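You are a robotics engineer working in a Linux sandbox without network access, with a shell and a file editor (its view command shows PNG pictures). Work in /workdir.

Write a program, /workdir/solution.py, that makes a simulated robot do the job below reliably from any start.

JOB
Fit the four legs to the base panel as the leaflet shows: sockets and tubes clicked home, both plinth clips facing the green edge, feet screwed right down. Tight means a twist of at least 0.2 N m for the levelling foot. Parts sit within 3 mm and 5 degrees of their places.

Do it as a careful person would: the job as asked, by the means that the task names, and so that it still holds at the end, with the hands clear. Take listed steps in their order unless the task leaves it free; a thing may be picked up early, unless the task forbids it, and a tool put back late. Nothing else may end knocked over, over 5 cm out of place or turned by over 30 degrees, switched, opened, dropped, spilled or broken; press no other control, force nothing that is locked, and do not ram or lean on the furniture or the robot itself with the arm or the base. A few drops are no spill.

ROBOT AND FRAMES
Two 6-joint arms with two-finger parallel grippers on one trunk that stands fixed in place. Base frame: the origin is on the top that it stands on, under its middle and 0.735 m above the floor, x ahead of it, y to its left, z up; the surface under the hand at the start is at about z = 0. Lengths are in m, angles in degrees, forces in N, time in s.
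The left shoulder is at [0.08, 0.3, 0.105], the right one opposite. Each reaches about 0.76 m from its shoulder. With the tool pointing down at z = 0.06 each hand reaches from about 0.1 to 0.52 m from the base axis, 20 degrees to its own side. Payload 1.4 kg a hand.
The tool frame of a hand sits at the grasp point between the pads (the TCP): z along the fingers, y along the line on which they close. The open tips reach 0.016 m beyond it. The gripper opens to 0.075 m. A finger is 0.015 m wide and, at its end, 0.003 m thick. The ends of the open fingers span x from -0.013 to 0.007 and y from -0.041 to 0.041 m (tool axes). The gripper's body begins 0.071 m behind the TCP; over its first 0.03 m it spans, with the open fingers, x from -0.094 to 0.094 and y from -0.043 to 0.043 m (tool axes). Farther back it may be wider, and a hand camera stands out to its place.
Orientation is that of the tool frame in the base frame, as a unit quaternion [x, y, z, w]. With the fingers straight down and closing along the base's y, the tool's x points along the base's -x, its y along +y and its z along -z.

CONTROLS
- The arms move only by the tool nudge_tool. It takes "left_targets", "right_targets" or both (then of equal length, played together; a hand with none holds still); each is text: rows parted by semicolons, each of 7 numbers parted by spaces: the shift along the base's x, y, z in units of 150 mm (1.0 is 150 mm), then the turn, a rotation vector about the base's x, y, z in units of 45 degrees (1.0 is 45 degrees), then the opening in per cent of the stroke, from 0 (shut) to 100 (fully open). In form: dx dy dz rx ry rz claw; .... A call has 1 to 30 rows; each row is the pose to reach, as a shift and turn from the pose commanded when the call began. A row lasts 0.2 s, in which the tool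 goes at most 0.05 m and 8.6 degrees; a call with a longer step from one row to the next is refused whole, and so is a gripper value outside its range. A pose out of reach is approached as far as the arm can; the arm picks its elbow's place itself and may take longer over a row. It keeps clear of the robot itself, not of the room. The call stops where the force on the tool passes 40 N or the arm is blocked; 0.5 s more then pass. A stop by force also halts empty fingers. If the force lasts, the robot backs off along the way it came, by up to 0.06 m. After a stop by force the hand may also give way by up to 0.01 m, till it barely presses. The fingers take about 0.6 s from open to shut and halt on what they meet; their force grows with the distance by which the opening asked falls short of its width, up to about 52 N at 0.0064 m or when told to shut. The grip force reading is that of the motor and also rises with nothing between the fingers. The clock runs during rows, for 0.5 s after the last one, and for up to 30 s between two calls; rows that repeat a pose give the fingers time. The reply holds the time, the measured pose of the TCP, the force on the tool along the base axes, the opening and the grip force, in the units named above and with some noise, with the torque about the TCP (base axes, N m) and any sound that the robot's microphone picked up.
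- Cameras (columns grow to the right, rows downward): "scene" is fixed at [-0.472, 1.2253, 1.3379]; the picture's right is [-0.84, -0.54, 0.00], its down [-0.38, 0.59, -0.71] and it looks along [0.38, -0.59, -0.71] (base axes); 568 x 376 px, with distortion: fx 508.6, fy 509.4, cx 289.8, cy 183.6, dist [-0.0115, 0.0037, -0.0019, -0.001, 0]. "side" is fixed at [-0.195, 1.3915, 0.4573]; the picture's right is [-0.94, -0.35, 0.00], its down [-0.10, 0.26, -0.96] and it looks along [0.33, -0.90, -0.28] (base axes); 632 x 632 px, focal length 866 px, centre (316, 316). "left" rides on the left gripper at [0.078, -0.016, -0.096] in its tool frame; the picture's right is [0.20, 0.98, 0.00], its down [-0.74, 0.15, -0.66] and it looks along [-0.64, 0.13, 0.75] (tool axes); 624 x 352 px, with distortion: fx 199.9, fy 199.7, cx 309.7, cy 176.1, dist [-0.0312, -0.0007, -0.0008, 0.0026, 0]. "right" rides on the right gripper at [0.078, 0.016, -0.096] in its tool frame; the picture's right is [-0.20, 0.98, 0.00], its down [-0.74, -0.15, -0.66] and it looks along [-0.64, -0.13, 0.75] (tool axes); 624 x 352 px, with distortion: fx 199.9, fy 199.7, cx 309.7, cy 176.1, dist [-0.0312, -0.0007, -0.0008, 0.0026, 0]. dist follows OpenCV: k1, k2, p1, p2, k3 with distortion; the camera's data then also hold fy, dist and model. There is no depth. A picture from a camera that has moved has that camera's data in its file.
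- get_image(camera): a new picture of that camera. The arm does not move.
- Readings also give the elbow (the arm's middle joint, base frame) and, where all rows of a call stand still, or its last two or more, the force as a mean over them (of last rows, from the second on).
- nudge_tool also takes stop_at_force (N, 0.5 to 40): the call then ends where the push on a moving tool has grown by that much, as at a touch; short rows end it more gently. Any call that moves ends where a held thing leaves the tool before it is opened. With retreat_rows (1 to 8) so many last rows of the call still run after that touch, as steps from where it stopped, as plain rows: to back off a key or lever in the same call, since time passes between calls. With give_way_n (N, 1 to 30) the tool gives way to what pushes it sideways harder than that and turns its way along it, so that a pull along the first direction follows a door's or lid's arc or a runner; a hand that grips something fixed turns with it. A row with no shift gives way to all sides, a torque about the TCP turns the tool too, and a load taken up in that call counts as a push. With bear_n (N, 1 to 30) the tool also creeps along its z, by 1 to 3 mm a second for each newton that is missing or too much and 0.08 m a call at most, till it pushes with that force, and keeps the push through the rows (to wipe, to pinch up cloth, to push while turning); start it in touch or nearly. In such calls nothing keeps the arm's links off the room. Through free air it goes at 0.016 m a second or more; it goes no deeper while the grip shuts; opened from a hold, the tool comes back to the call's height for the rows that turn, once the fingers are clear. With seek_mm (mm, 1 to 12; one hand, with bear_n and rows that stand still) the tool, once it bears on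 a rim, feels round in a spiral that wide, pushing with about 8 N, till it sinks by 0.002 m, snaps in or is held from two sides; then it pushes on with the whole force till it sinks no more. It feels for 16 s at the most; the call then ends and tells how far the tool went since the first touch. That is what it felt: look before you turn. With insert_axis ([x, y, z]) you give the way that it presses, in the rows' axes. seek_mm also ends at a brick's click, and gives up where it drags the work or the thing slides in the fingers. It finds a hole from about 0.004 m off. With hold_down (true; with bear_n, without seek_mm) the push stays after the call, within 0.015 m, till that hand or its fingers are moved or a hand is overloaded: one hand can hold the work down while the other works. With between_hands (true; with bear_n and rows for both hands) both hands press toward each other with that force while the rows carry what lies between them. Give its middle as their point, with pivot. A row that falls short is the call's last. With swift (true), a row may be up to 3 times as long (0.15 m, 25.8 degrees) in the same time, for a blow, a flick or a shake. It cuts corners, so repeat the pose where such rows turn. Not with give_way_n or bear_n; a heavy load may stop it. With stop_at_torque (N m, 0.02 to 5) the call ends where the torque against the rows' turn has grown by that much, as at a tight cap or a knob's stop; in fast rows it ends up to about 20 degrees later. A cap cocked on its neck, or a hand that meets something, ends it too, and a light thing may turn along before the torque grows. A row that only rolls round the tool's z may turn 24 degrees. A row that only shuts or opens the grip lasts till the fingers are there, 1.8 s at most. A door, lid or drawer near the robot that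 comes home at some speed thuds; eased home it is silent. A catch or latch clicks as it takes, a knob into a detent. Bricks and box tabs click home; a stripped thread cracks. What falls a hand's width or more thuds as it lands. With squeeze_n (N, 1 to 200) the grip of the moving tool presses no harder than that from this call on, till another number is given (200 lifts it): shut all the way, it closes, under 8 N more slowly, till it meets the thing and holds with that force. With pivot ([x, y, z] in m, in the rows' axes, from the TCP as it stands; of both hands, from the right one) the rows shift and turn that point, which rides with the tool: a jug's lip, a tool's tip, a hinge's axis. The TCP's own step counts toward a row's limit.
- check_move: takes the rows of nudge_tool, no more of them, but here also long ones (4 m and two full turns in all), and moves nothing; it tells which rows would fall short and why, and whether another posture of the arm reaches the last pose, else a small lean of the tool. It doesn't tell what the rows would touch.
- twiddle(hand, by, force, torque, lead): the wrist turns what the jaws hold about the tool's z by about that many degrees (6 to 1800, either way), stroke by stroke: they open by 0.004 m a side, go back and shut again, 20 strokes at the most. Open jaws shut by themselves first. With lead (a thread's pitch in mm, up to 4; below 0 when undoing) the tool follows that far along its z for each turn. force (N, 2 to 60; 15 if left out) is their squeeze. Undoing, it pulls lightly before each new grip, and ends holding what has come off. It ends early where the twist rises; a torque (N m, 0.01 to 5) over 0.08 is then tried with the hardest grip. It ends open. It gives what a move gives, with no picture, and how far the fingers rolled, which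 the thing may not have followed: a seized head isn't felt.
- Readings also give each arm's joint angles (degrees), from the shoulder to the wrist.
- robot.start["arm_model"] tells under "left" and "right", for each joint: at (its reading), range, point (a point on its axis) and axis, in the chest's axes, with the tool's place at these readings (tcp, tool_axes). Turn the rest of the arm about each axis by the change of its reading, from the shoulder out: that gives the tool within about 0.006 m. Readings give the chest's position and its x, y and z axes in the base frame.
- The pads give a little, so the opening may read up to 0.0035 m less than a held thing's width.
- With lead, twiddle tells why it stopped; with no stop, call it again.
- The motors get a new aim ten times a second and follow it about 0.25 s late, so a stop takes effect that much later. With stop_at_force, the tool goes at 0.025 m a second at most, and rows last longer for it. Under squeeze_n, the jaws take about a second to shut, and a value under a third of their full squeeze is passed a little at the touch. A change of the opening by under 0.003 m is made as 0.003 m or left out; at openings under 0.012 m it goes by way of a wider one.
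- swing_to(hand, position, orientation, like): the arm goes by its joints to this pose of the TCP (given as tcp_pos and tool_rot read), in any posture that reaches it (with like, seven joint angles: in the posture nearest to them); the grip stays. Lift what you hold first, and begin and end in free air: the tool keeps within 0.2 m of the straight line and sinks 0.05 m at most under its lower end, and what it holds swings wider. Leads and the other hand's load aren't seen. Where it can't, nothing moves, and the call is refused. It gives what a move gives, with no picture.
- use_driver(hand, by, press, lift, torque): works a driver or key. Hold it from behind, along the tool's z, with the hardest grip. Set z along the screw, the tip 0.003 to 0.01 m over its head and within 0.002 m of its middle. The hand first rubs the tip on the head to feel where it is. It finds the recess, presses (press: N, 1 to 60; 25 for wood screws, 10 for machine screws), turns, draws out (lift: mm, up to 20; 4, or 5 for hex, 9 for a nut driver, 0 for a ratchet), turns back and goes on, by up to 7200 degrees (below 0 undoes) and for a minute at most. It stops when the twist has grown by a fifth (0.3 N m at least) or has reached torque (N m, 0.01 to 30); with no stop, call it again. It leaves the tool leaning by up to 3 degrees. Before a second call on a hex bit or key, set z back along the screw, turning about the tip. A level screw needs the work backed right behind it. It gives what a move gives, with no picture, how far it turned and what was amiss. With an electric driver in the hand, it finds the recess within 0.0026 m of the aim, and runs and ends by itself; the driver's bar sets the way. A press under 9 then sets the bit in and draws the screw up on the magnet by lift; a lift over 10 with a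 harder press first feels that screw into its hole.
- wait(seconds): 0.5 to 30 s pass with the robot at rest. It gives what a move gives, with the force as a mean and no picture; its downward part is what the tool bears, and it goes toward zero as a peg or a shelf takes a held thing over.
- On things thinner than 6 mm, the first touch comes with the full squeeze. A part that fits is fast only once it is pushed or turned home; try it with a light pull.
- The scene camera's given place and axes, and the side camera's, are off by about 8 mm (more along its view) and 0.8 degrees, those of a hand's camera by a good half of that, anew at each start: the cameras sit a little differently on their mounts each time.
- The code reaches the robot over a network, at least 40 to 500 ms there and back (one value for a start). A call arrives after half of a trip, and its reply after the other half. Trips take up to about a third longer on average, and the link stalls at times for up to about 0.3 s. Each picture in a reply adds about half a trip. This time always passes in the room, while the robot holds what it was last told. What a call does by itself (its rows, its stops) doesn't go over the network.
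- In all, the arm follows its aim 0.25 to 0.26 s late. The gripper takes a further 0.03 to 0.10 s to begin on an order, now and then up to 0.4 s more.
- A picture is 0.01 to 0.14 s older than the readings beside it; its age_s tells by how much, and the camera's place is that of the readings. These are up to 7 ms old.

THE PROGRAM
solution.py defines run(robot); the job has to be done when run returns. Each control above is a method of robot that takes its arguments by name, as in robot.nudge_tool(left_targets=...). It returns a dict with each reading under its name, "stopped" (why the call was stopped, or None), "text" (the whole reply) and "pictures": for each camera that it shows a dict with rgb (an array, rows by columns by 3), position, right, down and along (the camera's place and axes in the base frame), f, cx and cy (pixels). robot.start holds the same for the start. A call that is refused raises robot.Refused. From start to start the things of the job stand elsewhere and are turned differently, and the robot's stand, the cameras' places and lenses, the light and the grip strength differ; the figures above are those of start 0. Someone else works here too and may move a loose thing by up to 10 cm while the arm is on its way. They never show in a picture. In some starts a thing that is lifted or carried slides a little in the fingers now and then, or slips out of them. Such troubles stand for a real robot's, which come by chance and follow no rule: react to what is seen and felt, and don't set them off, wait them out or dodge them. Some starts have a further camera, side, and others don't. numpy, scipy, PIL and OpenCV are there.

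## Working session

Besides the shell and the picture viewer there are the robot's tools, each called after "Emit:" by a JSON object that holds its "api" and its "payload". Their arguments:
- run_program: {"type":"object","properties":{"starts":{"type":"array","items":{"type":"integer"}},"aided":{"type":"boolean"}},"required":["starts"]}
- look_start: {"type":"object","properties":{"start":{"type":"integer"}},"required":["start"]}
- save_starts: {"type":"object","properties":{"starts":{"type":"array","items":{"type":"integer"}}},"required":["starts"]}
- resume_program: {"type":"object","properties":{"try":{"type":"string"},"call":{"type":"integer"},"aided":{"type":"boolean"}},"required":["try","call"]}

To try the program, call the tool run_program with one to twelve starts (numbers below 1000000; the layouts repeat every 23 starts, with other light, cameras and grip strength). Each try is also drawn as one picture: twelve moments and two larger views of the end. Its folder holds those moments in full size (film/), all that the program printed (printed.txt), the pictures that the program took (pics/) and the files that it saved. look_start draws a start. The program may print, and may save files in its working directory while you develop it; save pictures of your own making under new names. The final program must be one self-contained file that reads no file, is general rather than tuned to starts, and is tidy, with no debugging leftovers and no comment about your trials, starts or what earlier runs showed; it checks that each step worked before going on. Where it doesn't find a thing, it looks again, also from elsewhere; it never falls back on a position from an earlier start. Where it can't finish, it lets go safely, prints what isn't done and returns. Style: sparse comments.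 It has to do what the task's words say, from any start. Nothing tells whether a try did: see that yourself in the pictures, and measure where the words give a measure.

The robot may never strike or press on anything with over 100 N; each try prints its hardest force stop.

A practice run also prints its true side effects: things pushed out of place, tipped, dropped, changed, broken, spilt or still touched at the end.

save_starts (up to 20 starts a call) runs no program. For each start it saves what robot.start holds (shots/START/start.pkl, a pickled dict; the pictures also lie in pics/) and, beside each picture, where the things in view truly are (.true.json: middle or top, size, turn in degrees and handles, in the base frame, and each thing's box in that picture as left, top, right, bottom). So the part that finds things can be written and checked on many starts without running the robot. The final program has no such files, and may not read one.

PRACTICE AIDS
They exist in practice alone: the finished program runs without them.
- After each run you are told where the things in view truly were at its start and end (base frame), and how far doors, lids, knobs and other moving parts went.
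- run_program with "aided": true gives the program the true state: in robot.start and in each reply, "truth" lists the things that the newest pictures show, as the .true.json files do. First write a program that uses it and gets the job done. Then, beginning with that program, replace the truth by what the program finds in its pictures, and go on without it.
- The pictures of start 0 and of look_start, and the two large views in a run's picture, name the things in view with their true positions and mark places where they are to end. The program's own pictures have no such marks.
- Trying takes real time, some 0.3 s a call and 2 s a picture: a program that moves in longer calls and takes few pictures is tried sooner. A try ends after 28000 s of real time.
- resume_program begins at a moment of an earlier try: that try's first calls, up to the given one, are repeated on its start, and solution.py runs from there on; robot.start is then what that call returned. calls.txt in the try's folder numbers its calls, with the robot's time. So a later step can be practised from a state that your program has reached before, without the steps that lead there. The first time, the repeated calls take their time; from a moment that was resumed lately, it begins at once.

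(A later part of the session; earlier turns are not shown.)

```bash
cd /workdir/dev; cat job.py
```

```text
# The job

HALF = {'socket': 0.022, 'tube': 0.0535, 'clip': 0.009, 'foot': 0.021}
HOLES = {'socket': (2, 3, 0, 1), 'tube': (2, 3, 0, 1), 'clip': (0, 1), 'foot': (0, 1, 2, 3)}
CORNERS = 'front right', 'front left', 'back right', 'back left'
PITCH, BOTTOMED, TIGHT, PRESS = 0.003, 0.17, 0.29, 28
SHOULDER_HEIGHT = 0.046
NEAR_TRIES = (0, 0), (0, 0), (1, 0), (-1, 0), (0, 1), (0, -1)
FAR_TRIES = (0, 0), (2, 0), (-2, 0), (1, 1), (-1, -1), (1, -1), (-1, 1)


class Seat:
    """Where one part of one leg belongs; the part first meets the leg when it is higher by entry."""
    LEVEL = {'socket': 0.010, 'tube': 0.058, 'clip': 0.041, 'foot': 0.104}
    ENTRY = {'socket': 0.012, 'tube': 0.0275, 'clip': 0.0795, 'foot': 0.0285}

    def __init__(self, panel, kind, hole):
        self.panel, self.kind, self.hole, self.below, self.part = panel, kind, hole, [], None
        self.done, self.unsure, self.presses = False, False, 0
        self.T = pose(rz(np.pi), Panel.holes[hole] + self.LEVEL[kind] * EZ)
        self.entry = self.ENTRY[kind]
        self.release = {'clip': 0.006, 'foot': 0.011}.get(kind, 0.0)
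        self.push = {'socket': 0.8, 'tube': 0.2}.get(kind, 0.0)

    def __str__(self):
        return 'the %s %s' % (CORNERS[self.hole], self.kind)

    @property
    def pose(self):
        return self.panel.T @ self.T

    def miss(self, part):
        """The part's lower end sideways, its height above its place, and its lean."""
        T = inv(self.pose) @ part.pose
        return np.r_[apply(T, -HALF[self.kind] * EZ)[:2], T[2, 3], T[:2, 2]]

    def entered(self, part):
        miss = self.miss(part)
        return np.linalg.norm(miss[:2]) < 0.004 and miss[2] < self.entry - 0.0045

    def guesses(self, anywhere):
        """The poses that the part can have on its leg, in the frame of its place."""
        if self.kind == 'clip':
            return np.vstack([pose(rz(np.arange(0, 360, 1.5) * DEG), z * EZ) for z in (0, SHOULDER_HEIGHT, 0.032)[:1 + 2 * anywhere]])
        return shift(np.arange(0, self.entry, 0.0005)[:, None] * EZ)

    def turned(self):
        T = inv(self.pose) @ self.part.pose
        return np.arctan2(T[1, 0], T[0, 0])


class Wrench:
    """A hand at a foot, with the turns that it can give it in one stroke."""

    def __init__(self, arm, seat, hold, start, length):
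        self.arm, self.seat, self.hold, self.start, self.length = arm, seat, hold, start, length

    def tool(self, angles, sunk=0.0):
        height = np.maximum(self.seat.miss(self.seat.part)[2] - sunk, 0) + 0 * angles
        return raised(self.seat.pose @ pose(rz(self.start - angles)), height[..., None]) @ self.hold

    def turn(self, angle, down, aside=0.0):
        """Turn the gripped foot clockwise, bearing on it with these forces; gives the twist at the end."""
        arm, point = self.arm, self.seat.part.pose[:3, 3]
        angles = np.linspace(0, angle, 2 + int(angle / (8 * DEG)))[1:]
        path = arm.readings_for(self.tool(angles, PITCH * angles / (2 * np.pi)))
        plain = np.array(arm.lead(path))
        force = aside * unit((point - arm_base(arm.hand)) * [1, 1, 0]) - down * EZ
        push = arm.pushing(path, point, force) - path
        share = next((k for k in np.linspace(1, 0.05, 20) if arm.allowed(plain + k * push, path, MOST_OVERREACH - 0.006).all()), 0)
        arm.play(arm.rows(plain + share * push, 0.9))
        resistance = arm.torque[2]
        note('stroke', angle / DEG, down * share, aside, twist(inv(self.tool(angle)) @ arm.pose) * MM, arm.force, arm.torque, arm.width)
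        if down > 4:
            arm.play(arm.rows([path[-1]], 0.6))
        return resistance


class Job(Cell):
    def __init__(self, robot):
        super().__init__(robot)
        self.seats, self.seat, self.snags, self.attempt, self.rests, self.trouble = [], None, [], None, None, None

    def snag_cost(self, part, arm, grasp):
        """Ways that went wrong before are the less welcome."""
        return sum(3.0 * (a is arm) + 5.0 * (a is arm and g is grasp) for p, a, g in self.snags if np.linalg.norm(p - part.pose[:3, 3]) < 0.02)

    def choose(self, seats):
        """The part, arm and grasp for the first seat, such that all of these seats are served best, and the cost of that grasp."""
        kind = seats[0].kind
        loose = [p for p in self.parts if p.kind == kind and p.parent is None]
        ways = [(arm, grasp) for arm in self.arms for grasp in GRASPS[kind]]
        picks = np.array([[pick_costs(self, arm, part, grasp).min() + self.snag_cost(part, arm, grasp) for arm, grasp in ways] for part in loose])
        places = np.array([[seat_costs(self, arm, loose[0], grasp, seat).min() for arm, grasp in ways] for seat in seats])
        one_armed = (places.reshape(len(seats), 1, 2, -1).min(3) + picks.reshape(len(loose), 2, -1).min(2)).min(2)
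        costs = np.minimum((places[:, None] + picks).min(2), np.minimum(one_armed + REGRASP, 4 * REGRASP))
        costs[0] += NEVER * (picks.min(1) >= NEVER)
        j = linear_sum_assignment(costs)[1][0]
        note('choose', costs)
        part, total, self.rests = loose[j], picks[j] + places[0], None
        if total.min() > REGRASP:
            *self.rests, to_go = detours(self, part, ways, places[0])
            total = picks[j] + to_go
        return part, *ways[total.argmin()], picks[j, total.argmin()] if total.min() < NEVER else NEVER

    def confirm(self, arm, part):
        """See that a loose part is still where it was."""
        part.loosen(part.unrest())
        if not self.observe(arm, [part])[part].sound:
            self.drop(part)
            raise Halted('the %s has moved' % part.kind)

    def shove(self, part, most):
        """Push a part that is hard to grip a little way over the table; tells whether there was a way to that costs no more than most."""
        options = [o for o in pushes(self, part, self.rng) if o[0] < most]
        if options:
            _, arm, start, end = min(options, key=lambda o: o[0])
            note('shove', _, arm.hand, start[:3, 3], end[:3, 3])
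            before = part.pose[:3, 3]
            self.park(arm.other)
            self.travel(arm, arm.readings_for(backed(start, 0.055)), 0.0)
            self.confirm(arm, part)
            offset = shift(part.pose[:3, 3] - before)
            self.drop(part)
            arm.low = True
            arm.slide(offset @ start)
            if arm.align(np.eye(4), offset @ start, np.r_[[0.0025] * 3, [4 * DEG] * 3], tries=7) == 7:
                raise Halted('the fingers do not get behind the %s' % part.kind)
            arm.slide(offset @ end, 0.15)
            self.withdraw(arm)
        return bool(options)

    def reach(self, arm, part, grasp, turn):
        """Bring the open fingers round the part."""
        def tool():
            return part.pose @ turn @ grasp.T

        note('reach', arm.hand, part.kind, part.pose[:3, 3], 'tilt', grasp.tilt)
        self.attempt = part.pose[:3, 3], arm, grasp
        self.park(arm.other)
        self.travel(arm, arm.readings_for(backed(tool(), 0.055)), grasp.opening)
        tolerance = np.r_[0.0015, 0.002, 0.0012, [3 * DEG] * 3]
        if part.parent is None:
            self.confirm(arm, part)
        else:
            self.observe(arm, [part])
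        arm.low = True
        arm.slide(backed(tool(), 0.003))
        arm.align(np.eye(4), tool(), tolerance)
        if not self.observe(arm, [part])[part].sound and part.parent is None:
            self.rematch(arm.shot, part, 1.5 * part.unrest(), 0.7)
        if arm.align(np.eye(4), tool(), 1.3 * tolerance) == MOST_MOVES and part.parent is None:
            raise Halted('the fingers do not get round the %s' % part.kind)

    def clasp(self, arm, part, grasp, turn):
        arm.grip(0.0, squeeze_n=200)
        arm.wait()
        note('gripped', arm.width, twist(inv(part.pose @ turn @ grasp.T) @ arm.pose) * MM)
        if abs(arm.width + 0.001 - grasp.width) > 0.005:
            if part.parent is None:
                self.drop(part)
            raise Halted('the fingers missed the %s' % part.kind)
        part.T = part.T @ turn
        part.attach(arm)
        arm.held, arm.grasp, arm.held_width = part, grasp, arm.width
        part.loosen(np.r_[0.0007, 0.006, 0.0007, 5 * DEG, DEG, 5 * DEG])
        axis = part.T[:3, 2]
        part.bind(np.array([np.r_[EY, 0, 0, 0], np.r_[0, 0, 0, np.cross(axis, EY)]]),
                  np.array([inv(grasp.T)[1, 3] - part.T[1, 3], -axis[1]]), [0.0002, 0.4 * DEG])

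    def fetch(self, seats):
        kind = seats[0].kind
        if self.missing(kind):
            self.search(kind)
        if not any(p.kind == kind and p.parent is None for p in self.parts):
            raise Halted('no %s was found' % kind)
        part, arm, grasp, cost = self.choose(seats)
        if cost > 40 and self.shove(part, cost - REGRASP):
            return
        if cost >= NEVER:
            raise Halted('no %s can be reached' % kind)
        turn = TURNS[pick_costs(self, arm, part, grasp).argmin()]
        self.reach(arm, part, grasp, turn)
        self.clasp(arm, part, grasp, turn)
        arm.lift(raised(arm.pose, 0.03))
        arm.low, arm.tries = False, 0
        self.check_hold(arm)

    def check_hold(self, arm):
        """See how the part sits in the fingers; it may have slid."""
        part = arm.held
        part.loosen(np.r_[0.0003, 0, 0.0003, 0, (0.1 if part.kind == 'tube' else 0.3) * DEG, 0])
        fit = self.observe(arm, [part])[part]
        if arm.lost_hold():
            raise Halted('the %s slipped out' % part.kind)
        if not fit.sound:
            fit = self.rematch(arm.shot, part, np.r_[0.004, 0, 0.004, 0, 10 * DEG, 0], max(0.72, fit.quality + 0.15))
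        note('in hand', arm.width, twist(part.T @ arm.grasp.T) * MM, fit.sound)

    def withdraw(self, arm, upward=False):
        arm.lift(raised(arm.pose, 0.09) if upward else backed(arm.pose, 0.055))
        arm.low = False

    def let_go(self, arm, parent):
        part, arm.held = arm.held, None
        part.attach(parent)
        part.loosen(spread(0.001, 0.001, 1, 1))
        arm.ease()
        arm.grip(arm.grasp.opening)
        self.withdraw(arm, parent and part.kind == 'clip')

    def put_down(self, arm):
        """Lay the held part where it can be taken up again in a better way."""
        part = arm.held
        poses, rest = self.rests or (resting_places(self, part), 0)
        costs = stances(self, arm, part.kind, poses, inv(part.T), arm.grasp.opening, [part]) + np.reshape(rest, (-1, 1))
        if costs.min(initial=NEVER) >= NEVER:
            self.rests = None
            raise Halted('there is no room to put the %s down' % part.kind)
        i, k = np.unravel_index(costs.argmin(), costs.shape)
        note('put down', costs.min(), poses[i][:3, 3], poses[i][:3, 2])
        goal = poses[i] @ TURNS[k]
        self.travel(arm, arm.readings_for(raised(goal, 0.03) @ inv(part.T)))
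        self.check_hold(arm)
        arm.low = True
        arm.slide(raised(goal, 0.008) @ inv(part.T))
        arm.align(part.T, goal, np.r_[0.005, 0.005, 0.003, 2 * DEG, 2 * DEG, 6 * DEG], hover=0.006)
        arm.sink(part.pose[:3, 3], part.pose[2, 3] - goal[2, 3] + 0.001)
        self.let_go(arm, None)
        part.T = pose(goal[:3, :3], np.r_[part.T[:2, 3], goal[2, 3]])
        self.belief.reset(part.slot, part.unrest())
        self.observe(arm, [part])

    def engage(self, arm, seat, turn, height, slack):
        """Line the held part up over what it meets at this height above its place, and lower it a little way in."""
        part, tip = arm.held, shift(-HALF[seat.kind] * EZ)
        tolerance = np.r_[slack, slack, 0.003, 1.5 * DEG, 1.5 * DEG, (2 if part.kind == 'clip' else 6) * DEG]
        for offset in FAR_TRIES if arm.tries > 1 else NEAR_TRIES:
            goal = seat.pose @ turn @ shift(0.0017 * np.r_[offset, 0])
            arm.slide(raised(goal, height + 0.009) @ inv(part.T), 0.3)
            for _ in range(3):
                self.check_hold(arm)
                if arm.align(part.T @ tip, raised(goal, height) @ tip, tolerance, hover=0.006) == 0:
                    break
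            note('hover', seat.miss(part) * MM[:5])
            arm.sink(part.pose[:3, 3], seat.miss(part)[2] - height + 0.003)
            note('sunk', seat.miss(part) * MM[:5], arm.force)
            if np.linalg.norm((inv(goal) @ part.pose @ tip)[:2, 3]) < 0.001 + 2 * slack:
                arm.bear(arm.readings_for(raised(goal, height - 0.012) @ inv(part.T)), part.pose[:3, 3], 6 * (part.kind == 'socket'))
                note('tried', seat.miss(part) * MM[:5], arm.force)
                if seat.miss(part)[2] < height - 0.0045:
                    return
        raise Halted('the %s does not go in' % part.kind)

    def press_home(self, arm, seat, turn):
        """Push harder and harder till the part snaps in."""
        part = arm.held
        q = arm.readings_for(seat.pose @ turn @ inv(part.T))
        from_side = abs(arm.grasp.tilt) > 50 and not seat.presses
        for force in (3, 12, 17, 22, 27) + (32, 36) * (not from_side):
            given = arm.bear(q, seat.pose[:3, 3], force)
            note('push', given, seat.miss(part) * MM[:5], arm.force, arm.width)
            if 'snap' in arm.heard or given < force:
                break
        arm.bear(q, seat.pose[:3, 3], 0, 0.3)
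        seat.presses += 1

    def thread_clip(self, arm, seat):
        """Lead the clip over the tube's shoulder and down to the socket."""
        part = arm.held
        if seat.miss(part)[2] > SHOULDER_HEIGHT:
            self.engage(arm, seat, np.eye(4), SHOULDER_HEIGHT, 0.0007)
        for height in (0.02, 0.005):
            arm.slide(raised(seat.pose, height) @ inv(part.T), 0.15)
            self.check_hold(arm)
            note('clip', seat.miss(part) * MM[:5], seat.turned() / DEG, arm.force)
        arm.align(part.T, raised(seat.pose, 0.003), np.r_[0.0015, 0.0015, 0.003, 2 * DEG, 2 * DEG, 1.5 * DEG], tries=4)

    def settle(self, arm, seat, turn, length=0.0):
        """Bring the held part, which is on its leg, as far as this grip can, and let go of it."""
        part = arm.held
        if part.kind == 'clip':
            self.thread_clip(arm, seat)
        elif part.kind == 'foot':
            arm.bear(arm.readings_for(raised(seat.pose @ turn, seat.release) @ inv(part.T)), part.pose[:3, 3], 1)
            self.check_hold(arm)
            if length:
                Wrench(arm, seat, inv(part.T), twist(turn)[5], length).turn(length, 2)
        else:
            self.press_home(arm, seat, turn)
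        self.leave(arm, seat)

    def deliver(self, arm, seat):
        part = arm.held
        costs = seat_costs(self, arm, part, arm.grasp, seat, inv(part.T))
        note('deliver', seat.hole, costs.min())
        arm.tries += 1
        if arm.tries > 2 or costs.min() > (3 * REGRASP if self.rests is None else self.rests[1].min()):
            return self.put_down(arm)
        start, length = sweep(costs) if part.kind == 'foot' and costs.min() < 20 else (costs.argmin() * 10 * DEG, 0)
        turn = pose(rz(start))
        self.travel(arm, arm.readings_for(raised(seat.pose @ turn, seat.entry + 0.025) @ inv(part.T)))
        self.check_hold(arm)
        arm.low = True
        self.engage(arm, seat, turn, seat.entry, 0.001 if part.kind == 'clip' else 0.0006)
        seat.part, part.below = part, seat.below
        self.settle(arm, seat, turn, length)

    def leave(self, arm, seat):
        self.panel.loosen(spread(0.0004, 0, 0, 0.1))
        self.let_go(arm, self.panel)
        self.review(seat, arm)

    def locate(self, seat, anywhere=True):
        """Look from up to three sides for where the part is on its leg; tells whether it was plainly seen."""
        part, guesses, scores = seat.part, seat.guesses(anywhere), 0
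        others, part.T = [p for p in self.parts if p is not part], seat.T
        jolts = self.rng.standard_normal((200, 6)) if part.kind == 'clip' else np.zeros((1, 6))
        for arm in self.inspect(part, 3):
            self.observe(arm, without=part)
            scores = scores + np.array([evidence(arm.shot, inv(arm.camera), part.shape, seat.pose @ guess, others, jolts) for guess in guesses])
            best = guesses[scores.argmax()]
            part.T = seat.T @ best
            resting = part.kind == 'clip' and seat.miss(part)[2] < 0.001
            self.belief.reset(part.slot, spread(0.0008, 0.0004, 0.5, 2) if resting else spread(0.0025, 0.003, 3, 2))
            if part.kind == 'clip':
                rivals = np.linalg.norm((guesses - best) @ [0.033, 0, 0, 1], axis=1) > 0.011
                seen = scores.max() > max(scores[rivals].max() + 12, 20)
                if seen:
                    self.match(arm.shot, [part])
            else:
                seen = self.match(arm.shot, [part], 0.75)[part].sound
            note('plate', seat.hole, seen, scores.max(), np.median(scores), seat.turned() / DEG, seat.miss(part) * MM[:5])
            note('truth', None, part)
            if seen:
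                return True
        return False

    def review(self, seat, arm=None):
        """See where the part on the leg has got to, first with the hand that has just left it."""
        part = seat.part
        snapped, height = any('snap' in a.heard for a in self.arms), max(seat.miss(part)[2], 0)
        if snapped or part.kind == 'clip' and height < 0.012:
            height = 0.0
        part.T = raised(seat.T @ pose(rz(seat.turned())), height)
        self.belief.reset(part.slot, spread(0.0004, 0.0003, 0.5, 1) if snapped else spread(0.0008, 0.002, 1.2, 1.5))
        seen = arm and self.observe(arm, [part])[part].sound or snapped or self.locate(seat)
        note('left', seen, seat.miss(part) * MM[:5], seat.turned() / DEG)
        note('truth', arm, part)
        seat.unsure = False
        if not seen:
            seat.part = None
            self.drop(part)
        elif part.kind == 'clip':
            seat.done = seat.miss(part)[2] < 0.002
        elif part.kind != 'foot':
            seat.done = snapped or seat.miss(part)[2] < 0.001 and seat.presses > 1

    def take_up(self, seat):
        """Take a part that stands on its leg in the best grasp for the rest of the work."""
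        part = seat.part
        if part.kind != 'clip':
            part.T = raised(seat.T, seat.miss(part)[2])
        options = [(pick_costs(self, arm, part, grasp, push=2.0 * (seat.push > 0))[0] + self.snag_cost(part, arm, grasp), arm, grasp)
                   for arm in self.arms for grasp in GRASPS[part.kind] if not grasp.by_wall]
        costs, arm, grasp = min(options, key=lambda o: o[0].min())
        if costs.min() >= NEVER:
            raise Halted('%s cannot be reached' % seat)
        turn = TURNS[costs.argmin()]
        self.reach(arm, part, grasp, turn)
        self.clasp(arm, part, grasp, turn)
        self.snags.append(self.attempt)
        self.settle(arm, seat, turn)

    def wrench_for(self, seat, firm=False):
        """Bring a hand to the foot in the way that gives the longest strokes or, if firm, the hardest pressure."""
        part, options = seat.part, []
        for arm in self.arms:
            for grasp in (g for g in GRASPS['foot'] if -30 <= g.tilt <= 50):
                costs = stances(self, arm, 'foot', [seat.pose], grasp.T, grasp.opening, [part, *seat.below], seat.miss(part)[2], 0.0)[0]
                Q = np.nan_to_num(arm.readings_for(seat.pose @ TURNS @ grasp.T))
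                for force in range(PRESS, 10, -2) if firm else (0,):
                    start, length = sweep(costs + NEVER * ~arm.can_press(Q, seat.pose[:3, 3], force), 7 if firm else 17)
                    if length > 25 * DEG:
                        options.append((length / DEG + 15 * force - 0.25 * abs(grasp.tilt) - 3 * self.snag_cost(part, arm, grasp), arm, grasp, start, length))
        if not options:
            raise Halted('there is no room to turn %s' % seat)
        _, arm, grasp, start, length = max(options, key=lambda o: o[0])
        note('screw', arm.hand, grasp.tilt, start / DEG, length / DEG, firm)
        part.T = pose(seat.T[:3, :3], part.T[:3, 3])
        self.reach(arm, part, grasp, pose(rz(start)))
        return Wrench(arm, seat, grasp.T, start, length)

    def wind(self, wrench, angle, down=2, aside=0):
        """One stroke on the foot; gives the twist that it met."""
        arm, seat, part = wrench.arm, wrench.seat, wrench.seat.part
        arm.grip(0.0, squeeze_n=200 if down > 4 else 30)
        if abs(arm.width - 0.0565) > 0.004:
            raise Halted('the fingers missed %s' % seat)
        resistance = wrench.turn(angle, down, aside)
        arm.grip(STROKE)
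        part.T = raised(part.T, -np.clip(seat.miss(part)[2], 0, PITCH * angle / (2 * np.pi)))
        part.loosen(spread(0.0005, 0.001, 0.3, 0))
        for other in seat.below:
            other.loosen(spread(0.0002, 0, 0.2, 0))
        return resistance

    def rewind(self, wrench, angle):
        """Swing the open hand back for the next stroke, and see how low the foot is."""
        arm, part = wrench.arm, wrench.seat.part
        arm.follow(arm.readings_for(wrench.tool(np.linspace(angle, 0, 2 + int(angle / (8 * DEG)))[1:])))
        self.observe(arm, [part])
        note('foot', wrench.seat.miss(part) * MM[:5])
        note('truth', arm, part)
        arm.align(np.eye(4), wrench.tool(0.0), np.r_[0.0025, 0.0025, 0.002, 2.5 * DEG, 2.5 * DEG, 3 * DEG], tries=4)

    def run_down(self, seat):
        """Turn the foot lightly till it is nearly down."""
        wrench, heights = self.wrench_for(seat), [seat.miss(seat.part)[2]]
        per_turn = int(np.ceil(2 * np.pi / wrench.length))
        while heights[-1] > 0.0012 and (len(heights) <= per_turn or heights[-1] < heights[-1 - per_turn] - PITCH / 3):
            self.wind(wrench, wrench.length)
            self.rewind(wrench, wrench.length)
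            heights.append(seat.miss(seat.part)[2])
        self.withdraw(wrench.arm)

    def tighten(self, seat):
        """Turn the foot while pressing the leg on the panel, so that the leg only spins under more than the twist wanted."""
        wrench, twists = self.wrench_for(seat, True), [0.0]
        while True:
            spins = sum(t > BOTTOMED for t in twists)
            twists.append(self.wind(wrench, wrench.length, PRESS, np.clip(3 * (spins - 1), 0, 6)))
            if spins and np.mean(twists[-2:]) > TIGHT:
                break
            if spins > 4 or len(twists) * wrench.length > 600 * DEG:
                raise Halted('%s turns but does not get tight' % seat)
            self.rewind(wrench, wrench.length)
        note('tight', seat.hole, np.array(twists))
        print('Tightened %s with %.2f N m.' % (seat, np.mean(twists[-2:])))
        self.withdraw(wrench.arm)

    def screw(self, seat):
        if seat.miss(seat.part)[2] > 0.002:
            self.run_down(seat)
        self.tighten(seat)
        if seat.miss(seat.part)[2] > 0.0035:
            raise Halted('%s jams before it is down' % seat)
        seat.done = True

    def spin(self, seat, angle):
        """Turn a whole leg by its tight foot."""
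        wrench = self.wrench_for(seat)
        strokes = int(np.ceil(angle / wrench.length))
        for k in range(strokes):
            if k:
                self.rewind(wrench, angle / strokes)
            self.wind(wrench, angle / strokes)
        self.withdraw(wrench.arm)

    def face_clip(self, seat):
        """Tightening spins the leg and its clip; spin them on, the tightening way, till the plate faces the green edge again."""
        foot = next(s for s in self.seats if s.kind == 'foot' and s.hole == seat.hole)
        for _ in range(8):
            seen = self.locate(seat, False)
            if abs(seat.turned()) > 2.5 * DEG:
                left = seat.turned() % (2 * np.pi)
                self.spin(foot, left + (DEG if left < 40 * DEG else -8 * DEG))
            elif seen:
                seat.done = True
                return
        raise Halted('%s does not face the green edge' % seat)

    def recover(self):
        """Get the hands into free air after a step that went wrong."""
        seat = self.seat
        for arm in self.arms:
            arm.wait()
            arm.resync()
            part = arm.held
            if arm.lost_hold() and np.linalg.norm(seat.miss(part)[:2]) < 0.015 or part and arm.low and seat.entered(part):
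                seat.part, part.below = part, seat.below
            if part and part is seat.part:
                self.leave(arm, seat)
            elif arm.lost_hold():
                self.drop(part)
                arm.held = None
            if arm.low:
                arm.low = False
                if arm.held:
                    arm.lift(raised(arm.pose, 0.03))
                else:
                    arm.ease()
                    arm.grip(max(arm.opening, min(arm.width + 0.016, STROKE)))
                    self.withdraw(arm)

    def persist(self, step, done, most):
        """Repeat a step till it is done, recovering from whatever goes wrong."""
        for _ in range(most):
            try:
                self.recover() if self.trouble else step()
                self.trouble = None
            except (Halted, np.linalg.LinAlgError) as why:
                note('TROUBLE', why)
                print('Setback:', why)
                self.snags += [self.attempt] if self.attempt else []
                self.trouble, self.attempt = why, None
                if self.seat:
                    self.seat.unsure = True
            if done() and not self.trouble:
                return
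        raise Halted(self.trouble or 'gave up on %s' % self.seat)

    def advance(self):
        seat, holder = self.seat, next((arm for arm in self.arms if arm.held), None)
        if holder:
            self.deliver(holder, seat)
        elif seat.part is None:
            self.fetch([s for s in self.seats if s.kind == seat.kind and not s.done])
        elif seat.unsure:
            self.review(seat)
        elif seat.kind == 'foot':
            self.screw(seat)
        else:
            self.take_up(seat)

    def check_clip(self, seat):
        self.seat, seat.done = seat, False
        self.persist(lambda: self.face_clip(seat), lambda: seat.done, 6)

    def work(self):
        if not self.seats:
            self.persist(self.survey, lambda: self.floor == 0, 6)
            self.seats = [Seat(self.panel, kind, hole) for kind, holes in HOLES.items() for hole in holes]
        clips = [s for s in self.seats if s.kind == 'clip']
        for seat in self.seats:
            if not seat.done:
                note('checkpoint', self)
                for arm in self.arms:
                    arm.heard = ''
                self.seat, seat.below = seat, [s.part for s in self.seats if s.hole == seat.hole and s.done]
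                self.persist(self.advance, lambda: seat.done, 30)
                if seat.kind == 'foot' and seat.hole < len(clips):
                    self.check_clip(clips[seat.hole])
        note('checkpoint', self)
        for seat in clips:
            self.check_clip(seat)

    def wind_up(self):
        """Leave the hands empty and clear."""
        def step():
            for arm in self.arms:
                if arm.held:
                    self.put_down(arm)
            for arm in self.arms:
                self.park(arm)

        self.rests = None
        self.persist(step, lambda: all(parked(arm) and not arm.held for arm in self.arms), 8)


def run(robot):
    job = Job(robot)
    for stage in (job.work, job.wind_up):
        try:
            stage()
        except Exception as why:
            note('crash', traceback.format_exc())
            job.trouble = why
            print('Stopped:', why)
    undone = [str(seat) for seat in job.seats if not seat.done] if job.seats else ['the whole job']
    print('Not done: ' + ', '.join(undone) if undone else 'All four legs are fitted.')
```

```bash
cd /workdir/dev; cat arm.py
```

```text
# Moving an arm

STIFFNESS = np.array([80, 80, 80, 10, 10, 10.0])
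STROKE, MOST_OVERREACH, MOST_MOVES = 0.075, 0.121, 12
SUBSETS = [[j for j in range(6) if n >> j & 1] for n in range(1, 64)]
MAST = Shape([(0.03, -0.1, 0.7), (0.052, -0.1, 0.075)])
SHOULDER = Shape([(0.04, -0.11, 0.0)], [([-0.041, -0.105, -0.11], [0.041, 0.105, -0.045])])


def link_balls(at):
    """Balls along the upper arm, the forearm, the wrist and its motor."""
    b, s, e, w, c = (at[..., i:i + 1, :] for i in range(5))
    t = np.linspace(0.25, 1, 4)[:, None]
    return np.concatenate([s + t * (e - s), e + t * (w - e), c, c - 0.058 * unit(np.cross(np.cross(EZ, s - b), c - w))], -2)


def elbow_room(hand, Q):
    """How far each row of joints is from where the robot would stop the arm: at its own body, or with the wrist over the shoulder."""
    T, at, _ = chain(hand, Q)
    balls = np.vstack([hand_balls(hand, STROKE)[:-7:3], hand_balls(hand, STROKE)[-7:-2]])
    P, radius = apply(T, balls[:, :3]), balls[:, 3]
    s, upper = at[:, 1:2], at[:, 2:3] - at[:, 1:2]
    t = np.clip(((P - s) * upper).sum(2) / UPPER ** 2, 0, 1)
    least = (np.linalg.norm(P - s - t[..., None] * upper, axis=2) - 0.048 + 0.03 * t - radius).min(1)
    P, radius = np.concatenate([P, link_balls(at)[:, 4:]], 1), np.r_[radius, [0.04] * 6]
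    for shape, origin in ((MAST, 0), *((SHOULDER, arm_base(side)) for side in SIGN)):
        least = np.minimum(least, (shape.distance(P - origin) - radius).min(1))
    outward = ((at[:, 4] - at[:, 0]) * unit(at[:, 1] - at[:, 0])).sum(1)
    return np.minimum(least, outward - 0.02)


class Halted(Exception):
    """A step did not work out."""


class Arm(Linkage):
    def __init__(self, robot, hand, belief):
        super().__init__(hand, belief)
        self.robot, self.opening, self.heard = robot, STROKE, ''
        self.held, self.grasp, self.held_width, self.tries, self.shot = None, None, 0.0, 0, None
        self.q = read_joints(hand, robot.start[hand + '_joint angles'])
        self.aim, self.in_step, self.low, self.other = self.q, False, False, None
        self.take(robot.start)

    def take(self, reply):
        q = read_joints(self.hand, reply[self.hand + '_joint angles'])
        T = fk(self.hand, q)
        J = point_jacobian(self.hand, q, T[:3, 3])[:3]
        q = q + J.T @ np.linalg.solve(J @ J.T + 0.25 ** 2 * np.eye(3), reply[self.hand + '_tcp_pos'] - T[:3, 3])
        step = q - self.q
        self.drift = np.abs(step).max()
        self.moved(q, np.where(np.abs(step) > 2 * DEG, np.tanh((self.aim - q) / (0.1 * DEG)),
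                               np.clip(self.lean + (np.abs(step) > 0.1 * DEG) * step / (0.15 * DEG), -1, 1)))
        self.torque = np.array(reply[self.hand + '_torque'], float)
        self.width = reply[self.hand + '_finger_gap']
        self.heard += reply['text']
        self.reply = reply

    def order(self, control, **arguments):
        try:
            return getattr(self.robot, control)(**arguments)
        except self.robot.Refused as why:
            raise Halted('the %s arm was refused: %s' % (self.hand, why))

    def lost_hold(self):
        """Whether the held part is gone; near other things the fingers may have closed on one of those instead."""
        return self.held and self.width < max(0.4 * self.held_width, self.low * (self.grasp.width - 0.007))

    def wait(self, seconds=0.5):
        self.take(self.robot.wait(seconds=seconds))

    def swing(self, q):
        """Go by an absolute order, which also tells exactly what the arm is aiming at."""
        T = fk(self.hand, q)
        reply = self.order('swing_to', hand=self.hand, position=T[:3, 3].tolist(), orientation=Rot.from_matrix(T[:3, :3]).as_quat().tolist())
        self.aim, self.in_step = q, True
        self.take(reply)
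        if reply['stopped']:
            self.lose_step()

    def lose_step(self):
        """A stop makes both arms aim at where they stand."""
        for arm in (self, self.other):
            arm.aim, arm.in_step = arm.q, False

    def resync(self):
        if not self.in_step and not self.low:
            self.swing(np.clip(self.q, LOW + DEG, HIGH - DEG))

    def play(self, aims, opening=None, **options):
        """One row for each of these joint aims."""
        opening = self.opening if opening is None else opening
        for i in range(0, len(aims), 30):
            before, said = self.aim, self.reply['text']
            T0, T = fk(self.hand, before), fk(self.hand, np.array(aims[i:i + 30]))
            rows = np.c_[(T[:, :3, 3] - T0[:3, 3]) / 0.15, Rot.from_matrix(T[:, :3, :3] @ T0[:3, :3].T).as_rotvec(degrees=True) / 45,
                         np.full(len(T), np.clip(opening / STROKE * 100, 0, 100))]
            reply = self.order('nudge_tool', **{self.hand + '_targets': '; '.join(' '.join('%.5f' % v for v in r) for r in rows)}, **options)
            self.aim, self.opening = aims[i + len(T) - 1], opening
            self.take(reply)
            short = re.search(r'out of reach.*?row (\d+)', reply['text'])
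            if reply['stopped']:
                self.lose_step()
                raise Halted('the %s arm %s' % (self.hand, reply['stopped']))
            if short:
                self.aim, self.in_step = [before, *aims[i:]][int(short[1]) - 1], False
                raise Halted('the %s arm fell short' % self.hand)
            if self.lost_hold():
                raise Halted('the %s slipped out' % self.held.kind)
            if 'leant on' in reply['text'] and 'leant on' not in said:
                raise Halted('the %s arm touched something' % self.hand)

    def rows(self, aims, speed=1.0):
        """Rows along straight joint paths through the aims."""
        rows, q = [], self.aim
        if not np.isfinite(aims).all():
            raise Halted('the %s arm cannot reach there' % self.hand)
        for goal in aims:
            T = fk(self.hand, np.linspace(q, goal, 41))
            turn = Rot.from_matrix(T[1:, :3, :3] @ np.swapaxes(T[:-1, :3, :3], 1, 2)).magnitude()
            most = max(np.linalg.norm(np.diff(T[:, :3, 3], axis=0), axis=1).max() / 0.048, turn.max() / (8.4 * DEG))
            rows += list(np.linspace(q, goal, 1 + max(1, int(np.ceil(40 * most / speed))))[1:])
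            q = goal
        return rows

    def friction(self, q):
        """How far each joint comes to rest behind its aim."""
        weight = np.abs(weight_torque(*chain(self.hand, q)))
        return (np.array([0.27, 0.25, 0.3, 0.6, 0.6, 0.6]) + np.array([0, 0.11, 0.12, 0.45, 0, 0]) * weight) * DEG

    def slack(self, share):
        """The present aim, eased so that no joint is about to slip."""
        band = share * self.friction(self.q)
        return self.q + np.clip(self.aim - self.q, -band, band)

    def ease(self):
        """Stop pressing on anything."""
        aim = self.slack(1.0)
        if np.abs(aim - self.aim).max() > 0.5 * DEG:
            self.play(self.rows([aim], 0.6) + [aim])

    def lead(self, path):
        """Aims that make the joints pass along the path in spite of friction."""
        steps = np.diff([self.q, *path], axis=0)
        return [np.clip(q + self.friction(q) * np.tanh(d / (0.4 * DEG)), LOW - DEG, HIGH + DEG) for q, d in zip(path, steps)]

    def follow(self, path, speed=1.0):
        rows = self.rows(self.lead(path), speed)
        self.play(rows + rows[-1:])

    def grip(self, opening, **options):
        self.play([self.aim] * 2, opening, **options)

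    def line(self, start, end, step=0.015):
        """Joint path along the straight line between two true tool poses."""
        d = twist(inv(start) @ end)
        n = int(np.ceil(max(np.linalg.norm(d[:3]) / step, np.linalg.norm(d[3:]) / (8 * DEG), 1)))
        return self.readings_for(np.array([start @ nudge(d * k / n) for k in range(1, n + 1)]))

    def jacobian_at(self, point):
        return point_jacobian(self.hand, self.angles(), apply(inv(self.stand()), point))

    def slide(self, goal, speed=0.4):
        self.follow(self.line(self.pose, goal), speed)

    def lift(self, goal):
        """Slide up to the goal or, where that is out of reach, rise as high with the shoulder alone."""
        path, T = self.line(self.pose, goal), self.pose
        if margin(path).min() < 0:
            path = [self.q + (goal[2, 3] - T[2, 3]) / self.jacobian_at(T[:3, 3])[2, 1] * np.eye(6)[1]]
        self.follow(path, 0.4)

    def align(self, frame, goal, tolerance, hover=None, tries=MOST_MOVES):
        """Bring a frame of the hand to the goal, moving the few joints that do it best; gives the number of moves.

        With hover it stays that much higher, at the place from which the shoulder alone lowers it onto the goal."""
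        W = adjoint(pose(goal[:3, :3].T)) / tolerance[:, None]
        for moves in range(tries):
            T = self.pose @ frame
            e, J = np.r_[goal[:3, 3] - T[:3, 3], twist(goal @ inv(T))[3:]], self.jacobian_at(T[:3, 3])
            if hover:
                slide = J[:, 1] / J[2, 1] - np.eye(6)[2]
                e, J = e - slide * e[2] + hover * np.eye(6)[2], J - np.outer(slide, J[2])
            e, J = W @ e, W @ J
            note('  align', e, (self.aim - self.q) / DEG)
            if (np.abs(e) < [1, 1, 1, 1.5, 1.5, 1.2]).all():
                return moves
            options = []
            for joints in SUBSETS:
                A = J[:, joints]
                d = np.linalg.solve(A.T @ A + np.eye(len(joints)) / (4 * DEG) ** 2, A.T @ e)
                options.append((((e - A @ d) ** 2).sum() + ((A * 0.17 * DEG) ** 2).sum() + ((d / (4 * DEG)) ** 2).sum(), joints, d))
            _, joints, d = min(options, key=lambda o: o[0])
            lag, band = self.aim - self.q, self.friction(self.q)
            aim = self.slack(0.4)
            aim[joints] = self.q[joints] + d + np.sign(d) * np.clip(np.sign(d) * lag[joints], band[joints], 2.2 * band[joints])
            if margin(aim) < -DEG:
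                break
            self.play(self.rows([aim]) + [aim])
        return tries

    def sink(self, point, depth):
        """Lower the point with the shoulder alone."""
        aim = self.slack(0.25)
        self.play([aim])
        aim = aim.copy()
        aim[1] = self.q[1] - depth / self.jacobian_at(point)[2, 1] + self.friction(self.q)[1]
        self.play(self.rows([aim], 0.1) + [aim] * 2)

    def pushing(self, q, point, force):
        """The aim at which the joints, standing at q, press with this force at the point."""
        _, at, axes = chain(self.hand, q + self.sag(q))
        return q + np.cross(axes, apply(inv(self.stand()), point)[..., None, :] - at) @ force / STIFFNESS

    def can_press(self, Q, point, force):
        return self.allowed(self.pushing(Q, point, -force * EZ), Q, MOST_OVERREACH - 0.008)

    def bear(self, q, point, force, speed=0.2):
        """Press down toward the joints q, but no harder than the robot allows; gives the force that was asked."""
        aims = np.linspace(self.q, self.pushing(q, point, -force * EZ), 41)
        k = np.flatnonzero(self.allowed(aims, self.q)).max(initial=0)
        self.play(self.rows([aims[k]], speed) + [aims[k]] * 2)
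        return force * k / 40

    def allowed(self, aims, q, most=MOST_OVERREACH):
        """Which aims the robot accepts while the joints are held at q."""
        near = np.linalg.norm(fk(self.hand, aims)[:, :3, 3] - fk(self.hand, q)[..., :3, 3], axis=1) < most
        return near & (elbow_room(self.hand, aims) > 0.002) & (margin(aims) > -1.5 * DEG)

    def look(self):
        for _ in range(3):
            self.wait()
            if self.drift < 0.17 * DEG:
                break
        shot = Shot(self.robot.get_image(camera=self.hand)['pictures'][self.hand])
        shot.arm, shot.joints = self, (self.q, self.lean)
        unsure = np.sqrt(np.diag(self.belief.P)[self.slot][self.MOUNT][:3].max())
        for P in (finger_points(self.width, -1), finger_points(self.width, 1), rail_points(self.width) - [0, 0, 0.008]):
            shot.hide(apply(inv(self.mount), P), int(2 + 2500 * unsure))
        self.shot = shot
        return shot
```

```bash
cd /workdir/dev; cat debug.py build.py; cat t71.py; cat old/exp3.py
```

```text
import pickle, traceback
np.set_printoptions(linewidth=250, suppress=True, precision=3)
MM = np.array([1e3, 1e3, 1e3, 57.3, 57.3, 57.3])
DBG = dict(time=0.0, calls=0, pic=0, truth=[])
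TRUE_NAME = {'socket': 'leg socket', 'tube': 'leg tube', 'foot': 'levelling foot', 'clip': 'plinth clip'}


def fmt(a):
    if isinstance(a, (float, np.floating)):
        return '%.4g' % a
    if isinstance(a, np.ndarray):
        big = np.nanmax(np.abs(np.where(np.isfinite(a), a, 0)), initial=0) > 1.0001
        return str(np.round(a, 1 if big else 3).tolist()).replace(',', '').replace('1000.0', '-').replace('inf', '-')
    return str(a)


def note(tag, *args):
    if tag == 'edges':
        args[0].edges, args[0].good, args[0].surprise = args[1:]
        return
    if tag == 'spots':
        for spot in args[0]:
            took = [r for r in spot if any(r is f for f in args[1])]
            r = (took or spot)[0]
            note('found' if took else 'spare', r[1], r[0], r[2][:3, 3], r[2][:3, 2], ' '.join('%s%.2f' % (k[0], s) for s, k, _ in spot))
        return
    if tag == 'fits':
        shot, fits = args
        im = cv2.resize(shot.rgb, None, fx=1.5, fy=1.5, interpolation=cv2.INTER_CUBIC)
        edge = cv2.morphologyEx(cv2.resize(shot.hidden, im.shape[1::-1], interpolation=cv2.INTER_NEAREST), cv2.MORPH_GRADIENT, np.ones((2, 2))) > 0
        im[edge] = (70, 70, 160)
        for f in fits.values():
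            if f.count:
                for u, g in zip(f.edges.uv, f.good):
                    cv2.circle(im, tuple(np.round(((u + 0.5) * 1.5 - 0.5) * 16).astype(int).tolist()), 10, ((0, 255, 0) if f.sound else (255, 255, 0)) if g else (255, 0, 0), -1, cv2.LINE_AA, 4)
        DBG['pic'] += 1
        cv2.imwrite('v%03d.jpg' % DBG['pic'], im[:, :, ::-1], [cv2.IMWRITE_JPEG_QUALITY, 88])
        args = ['v%03d' % DBG['pic']] + ['%s%d/%.2f/%.1f%s' % (t.kind[0], f.count, f.quality, f.surprise, '' if f.sound else '!') for t, f in fits.items() if f.count]
    if tag == 'checkpoint':
        with open('state%04d.pkl' % DBG['calls'], 'wb') as f:
            f.write(freeze(args[0]))
        args = []
    if tag == 'truth':
        arm, part = args
        near = [t for t in DBG['truth'] if t['name'] == TRUE_NAME[part.kind]]
        near.sort(key=lambda t: np.linalg.norm(np.array(t['centre']) - part.pose[:3, 3]))
        args = [part.pose[:3, 3]] + [(t['centre'], t['yaw'], t['tilt']) for t in near[:1]]
    with open('notes.txt', 'a') as f:
        f.write('%.0f #%d %s %s\n' % (DBG['time'], DBG['calls'], tag, ' '.join(fmt(a) for a in args)))


def freeze(job):
    import io, pickle, zlib
    named = {id(v): k for k, v in globals().items() if isinstance(v, type) and v.__module__ == Cell.__module__}
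    named[id(type(job))] = 'JOB'
    named.update({id(v): 'SHAPES[%r]' % k for k, v in SHAPES.items()})

    class P(pickle.Pickler):
        def persistent_id(self, o):
            return 'ROBOT' if o is job.arms[0].robot else named.get(id(o))

        def reducer_override(self, o):
            if isinstance(o, Shot):
                return object.__new__, (Shot,), {k: v for k, v in vars(o).items() if k not in ('rgb', 'gray', 'slopes')}
            return (object.__new__, (type(o),), vars(o)) if id(type(o)) in named else NotImplemented
    out = io.BytesIO()
    P(out).dump((job, dict(DBG)))
    return zlib.compress(out.getvalue())


def thaw(blob, robot):
    import io, pickle, zlib

    class U(pickle.Unpickler):
        def persistent_load(self, name):
            return robot if name == 'ROBOT' else eval(name)
    job, dbg = U(io.BytesIO(zlib.decompress(blob))).load()
    DBG.update(dbg)
    return job


class Tap:
    def __init__(self, robot):
        self.robot, self.start = robot, robot.start
        self.Refused = robot.Refused

    def __getattr__(self, name):
        def call(**kw):
            r = getattr(self.robot, name)(**kw)
            DBG['calls'] += 1
            with open('replies.pkl', 'ab') as f:
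                pickle.dump((DBG['calls'], name, kw, {k: ({c: {a: b for a, b in p.items() if a != 'rgb'} for c, p in v.items()} if k == 'pictures' else v) for k, v in r.items() if k != 'truth' or name == 'get_image'}), f)
            DBG['time'] = r.get('time', DBG['time'])
            DBG['truth'] = r.get('truth') or DBG['truth']
            odd = [t for t in r['text'].split('\n') if not t.startswith(('left', 'right', 'time', 'chest', 'truth', 'stops so')) and name != 'get_image']
            if odd:
                note('said', odd)
            return r
        return call


_run, JOB = run, Job
Arm.force = property(lambda a: np.array(a.reply.get(a.hand + '_mean force', a.reply[a.hand + '_force']), float))


def run(robot):
    try:
        if 'STATE' in globals():
            import base64
            tap = Tap(robot)
            job = thaw(base64.b64decode(STATE), tap)
            globals()['Job'] = lambda robot: job
            _run(tap)
        else:
            _run(Tap(robot))
    except Exception:
        note('crash', traceback.format_exc())
        print(traceback.format_exc()[-400:])
    note('end')
import sys,re
mods='kin vis shapes world find arm room cell plan job'.split()
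s=''.join(open('/workdir/dev/%s.py'%m).read() for m in mods)
if 'final' in sys.argv:
    s=''.join(l for l in s.splitlines(True) if not l.strip().startswith('note('))
else:
    s+=open('/workdir/dev/debug.py').read()
    for a in sys.argv[1:]:
        if a.endswith('.pkl'):
            import base64;s+='\nSTATE=%r\n'%base64.b64encode(open(a,'rb').read());continue
        s+='\n'+(open(a).read() if a.endswith('.py') else a)+'\n'
compile(s,'solution.py','exec')
open('/workdir/solution.py','w').write(s)
print(len(s.splitlines()),'lines')
from off import *
for s in (0,22,14,2):
    job=scene(s);job.parts=[];job.litter=cv2.distanceTransform((np.abs(job.on_panel(GRID)).max(0)>.155).astype(np.uint8),cv2.DIST_L2,5)*CELL
    socks={}
    for h in range(4):
        p=job.add('socket',Seat(job.panel,'socket',h).pose);p.attach(job.panel);socks[h]=p
    for kind in ('socket','tube'):
      for h in HOLES[kind]:
        seat=Seat(job.panel,kind,h)
        if kind=='tube': part=job.add('tube',seat.pose);part.attach(job.panel);part.below=[socks[h]]
        else: part=socks[h]
        rows=[]
        for arm in job.arms:
            for g in GRASPS[kind]:
                c=pick_costs(job,arm,part,g,push=2.0)[0];c0=pick_costs(job,arm,part,g)[0]
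                Q=np.nan_to_num(arm.readings_for(part.pose@TURNS@g.T))
                F=sum(arm.allowed(arm.pushing(Q,part.pose[:3,3],-f*EZ),Q) for f in range(1,61))*1
                for k in np.flatnonzero(c0<15): rows.append((c[k],F[k],arm.hand[0],g.tilt,k,c0[k]))
        a=min(rows);out='%d %s %d: now %.0f %dN %s%d'%(s,kind,h,*a[:4])
        for hand in 'lr':
            r=[x for x in rows if x[2]==hand]
            if r: b=max(r,key=lambda x:x[1]-0.2*x[5]);out+=' | best %dN %s%d turn %d cost %.0f'%(*b[1:],)
        print(out)


def run(robot):
    arms={h:Arm(robot,h) for h in ('left','right')}
    LOG.append(dict(kind='start',r=robot.start))
    for h,a in arms.items():
        T=a.T.copy();T[2,3]=0.14
        a.swing(T)
    for h,p,az,tilt in (('left',(0.33,0.12),-35,0),('left',(0.42,0.10),-30,30),('right',(0.44,0.06),43,40)):
        a=arms[h];m=np.array([1,1,1,1,1,1]) if h=='left' else np.array([-1,1,1,1,-1,-1])
        R=tool_rot(az*DEG,tilt*DEG);at=lambda z:pose(R,[*p,z])
        a.grip=0
        a.joints(ik(h,at(0.13)));a.line(at(0.05));a.wait();a.look(tag='free')
        for z in np.arange(0.04,-0.06,-0.008):
            ok=a.line(at(z),hold=3);a.look(tag='press')
            if not ok or abs(a.r[h+'_force'][2])>33: break
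        a.line(at(0.06),step=0.01,hold=2);a.wait()
        a.line(at(0.0),step=0.01,stop_at_force=6);a.log('sof',a.r);a.wait();a.wait()
        a.cmd=a.T;a.line(a.cmd+pose(np.zeros((3,3)),[0,0,.02])-pose(np.zeros((3,3)),[0,0,0]),hold=2);a.wait()
        a.swing(at(0.042));a.wait()
        a.line(a.cmd,hold=15,bear_n=20);a.log('bear',a.r);a.look(tag='bear');a.wait();a.wait()
        a.cmd=a.T;a.line(a.cmd+pose(np.zeros((3,3)),[0,0,.03])-pose(np.zeros((3,3)),[0,0,0]),hold=2);a.wait()
        a.swing(at(0.13));a.wait()
        if tilt:
            # small steps: friction band
            q=ik(h,a.cmd)
            for d in list(np.arange(0.25,2.1,.25))+list(np.arange(1.75,-2.1,-.25)):
                a.joints(q+d*DEG);a.log('band',a.r)
            a.joints(np.array([40,-15,100,80,0,0])*m*DEG)
    save()
```

```bash
cd /workdir/runs/033_start137; ls; cat printed.txt; ls ../033_start133; cat ../033_start133/printed.txt
```

```text
calls.txt
film
film.png
pics
printed.txt
solution.py
Setback: the right arm fell short
Setback: the right arm stopped in row 4 (right hand): the held thing left the tool; the commanded pose is now the measured one
Setback: the left arm fell short
Tightened the front right foot with 0.44 N m.
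Tightened the front left foot with 0.35 N m.
Setback: the back right foot turns but does not get tight
Setback: the back right foot turns but does not get tight
Setback: the back right foot turns but does not get tight
Setback: the back right foot turns but does not get tight
Setback: the foot does not go in
Setback: the foot does not go in
Setback: the foot does not go in
Setback: the foot does not go in
Setback: the foot does not go in
Setback: the foot does not go in
Stopped: the foot does not go in
Not done: the back right foot, the back left foot
calls.txt
film
film.png
pics
printed.txt
solution.py
Setback: the right arm stopped in row 10 (right hand): the held thing left the tool; the commanded pose is now the measured one
Tightened the front right foot with 0.40 N m.
Tightened the front left foot with 0.34 N m.
Tightened the back right foot with 0.38 N m.
Tightened the back left foot with 0.37 N m.
All four legs are fitted.
```

View /workdir/runs/033_start133/film.png

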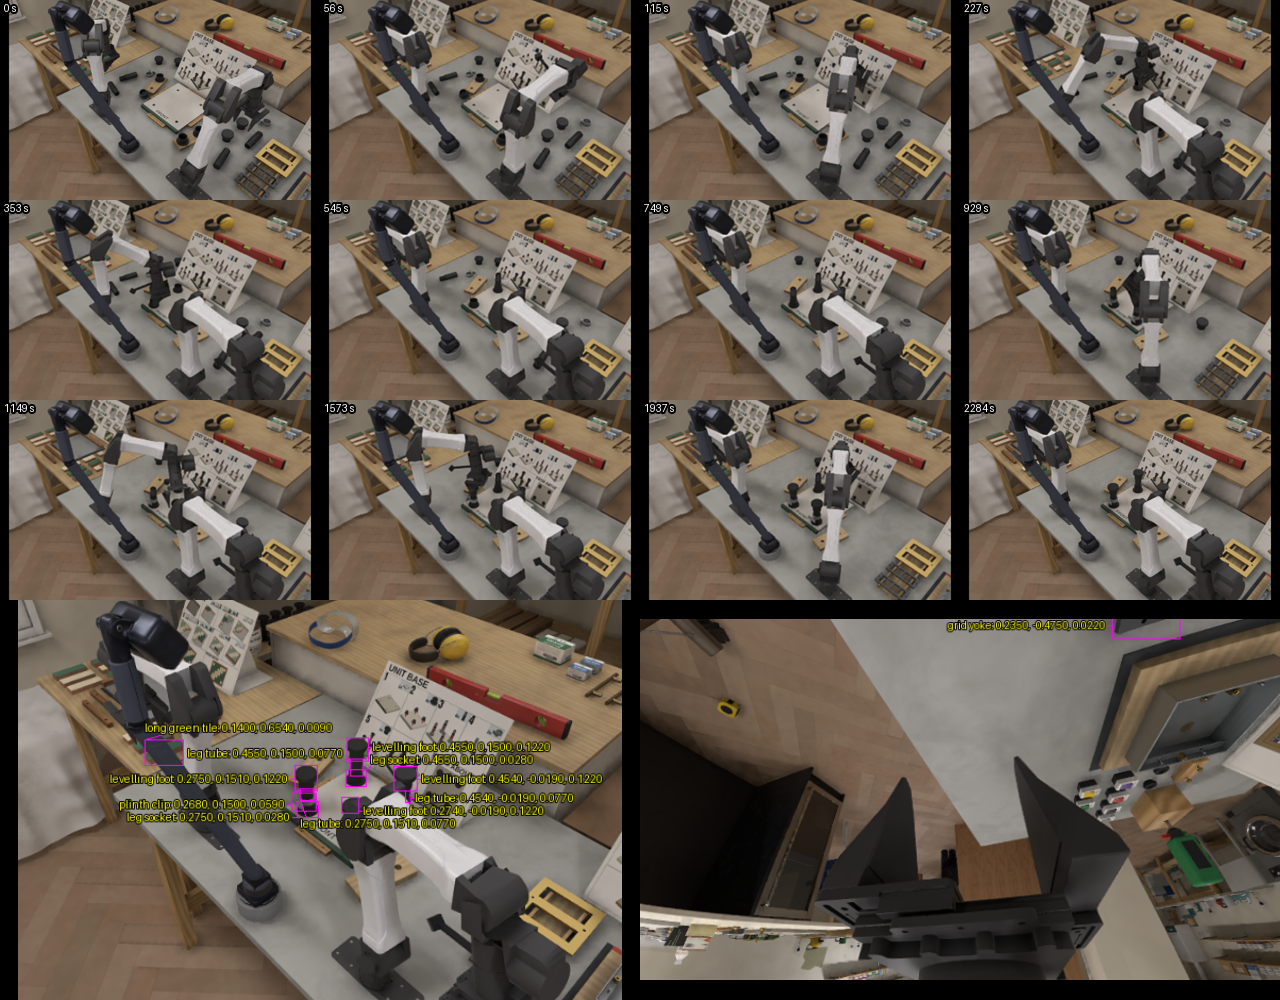

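```bash
cd /workdir; ls start0 start0/pics; ls runs/033_start133/film; ls runs/033_start133/pics | tail -5; ls runs/033_start133/pics | wc -l; ls runs | head -80 | tr '\n' ' '; grep -n "snap" runs/033_start137/calls.txt | head; sed -n 1,5p runs/033_start137/calls.txt | cut -c1-300
```

```text
start0:
pics

start0/pics:
000_left.json
000_left.png
000_right.json
000_right.png
000_scene.json
000_scene.png
000_side.json
000_side.png
00_0s.png
01_56s.png
02_115s.png
03_227s.png
04_353s.png
05_545s.png
06_749s.png
07_929s.png
08_1149s.png
09_1573s.png
10_1937s.png
11_2284s.png
983_left.png
991_left.json
991_left.png
998_left.json
998_left.png
478
002_start1 004_start0 005_start0 005_start14 005_start3 006_start13 006_start17 006_start3 007_start13 007_start3 008_start0 008_start1 008_start10 008_start11 008_start2 008_start3 008_start4 008_start5 008_start6 008_start7 008_start8 008_start9 009_start3 010_start3 011_start0 011_start3 012_start12 012_start3 012_start5 012_start7 013_start12 013_start3 013_start5 013_start7 014_start0 014_start1 014_start2 014_start3 015_start7 016_start7 017_start7 018_start7 019_start7 020_start7 021_start0 021_start1 021_start10 021_start12 021_start14 021_start18 021_start2 021_start22 021_start3 021_start4 021_start5 021_start8 022_start0 022_start1 022_start10 022_start11 022_start12 022_start15 022_start18 022_start4 022_start5 022_start6 022_start8 022_start9 023_start1 023_start13 023_start14 023_start16 023_start17 023_start19 023_start2 023_start20 023_start21 023_start22 023_start3 023_start7 1 1.0 s swing_to
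2 2.2 s swing_to
3 3.9 s nudge_tool
4 8.4 s nudge_tool
5 9.7 s wait
```

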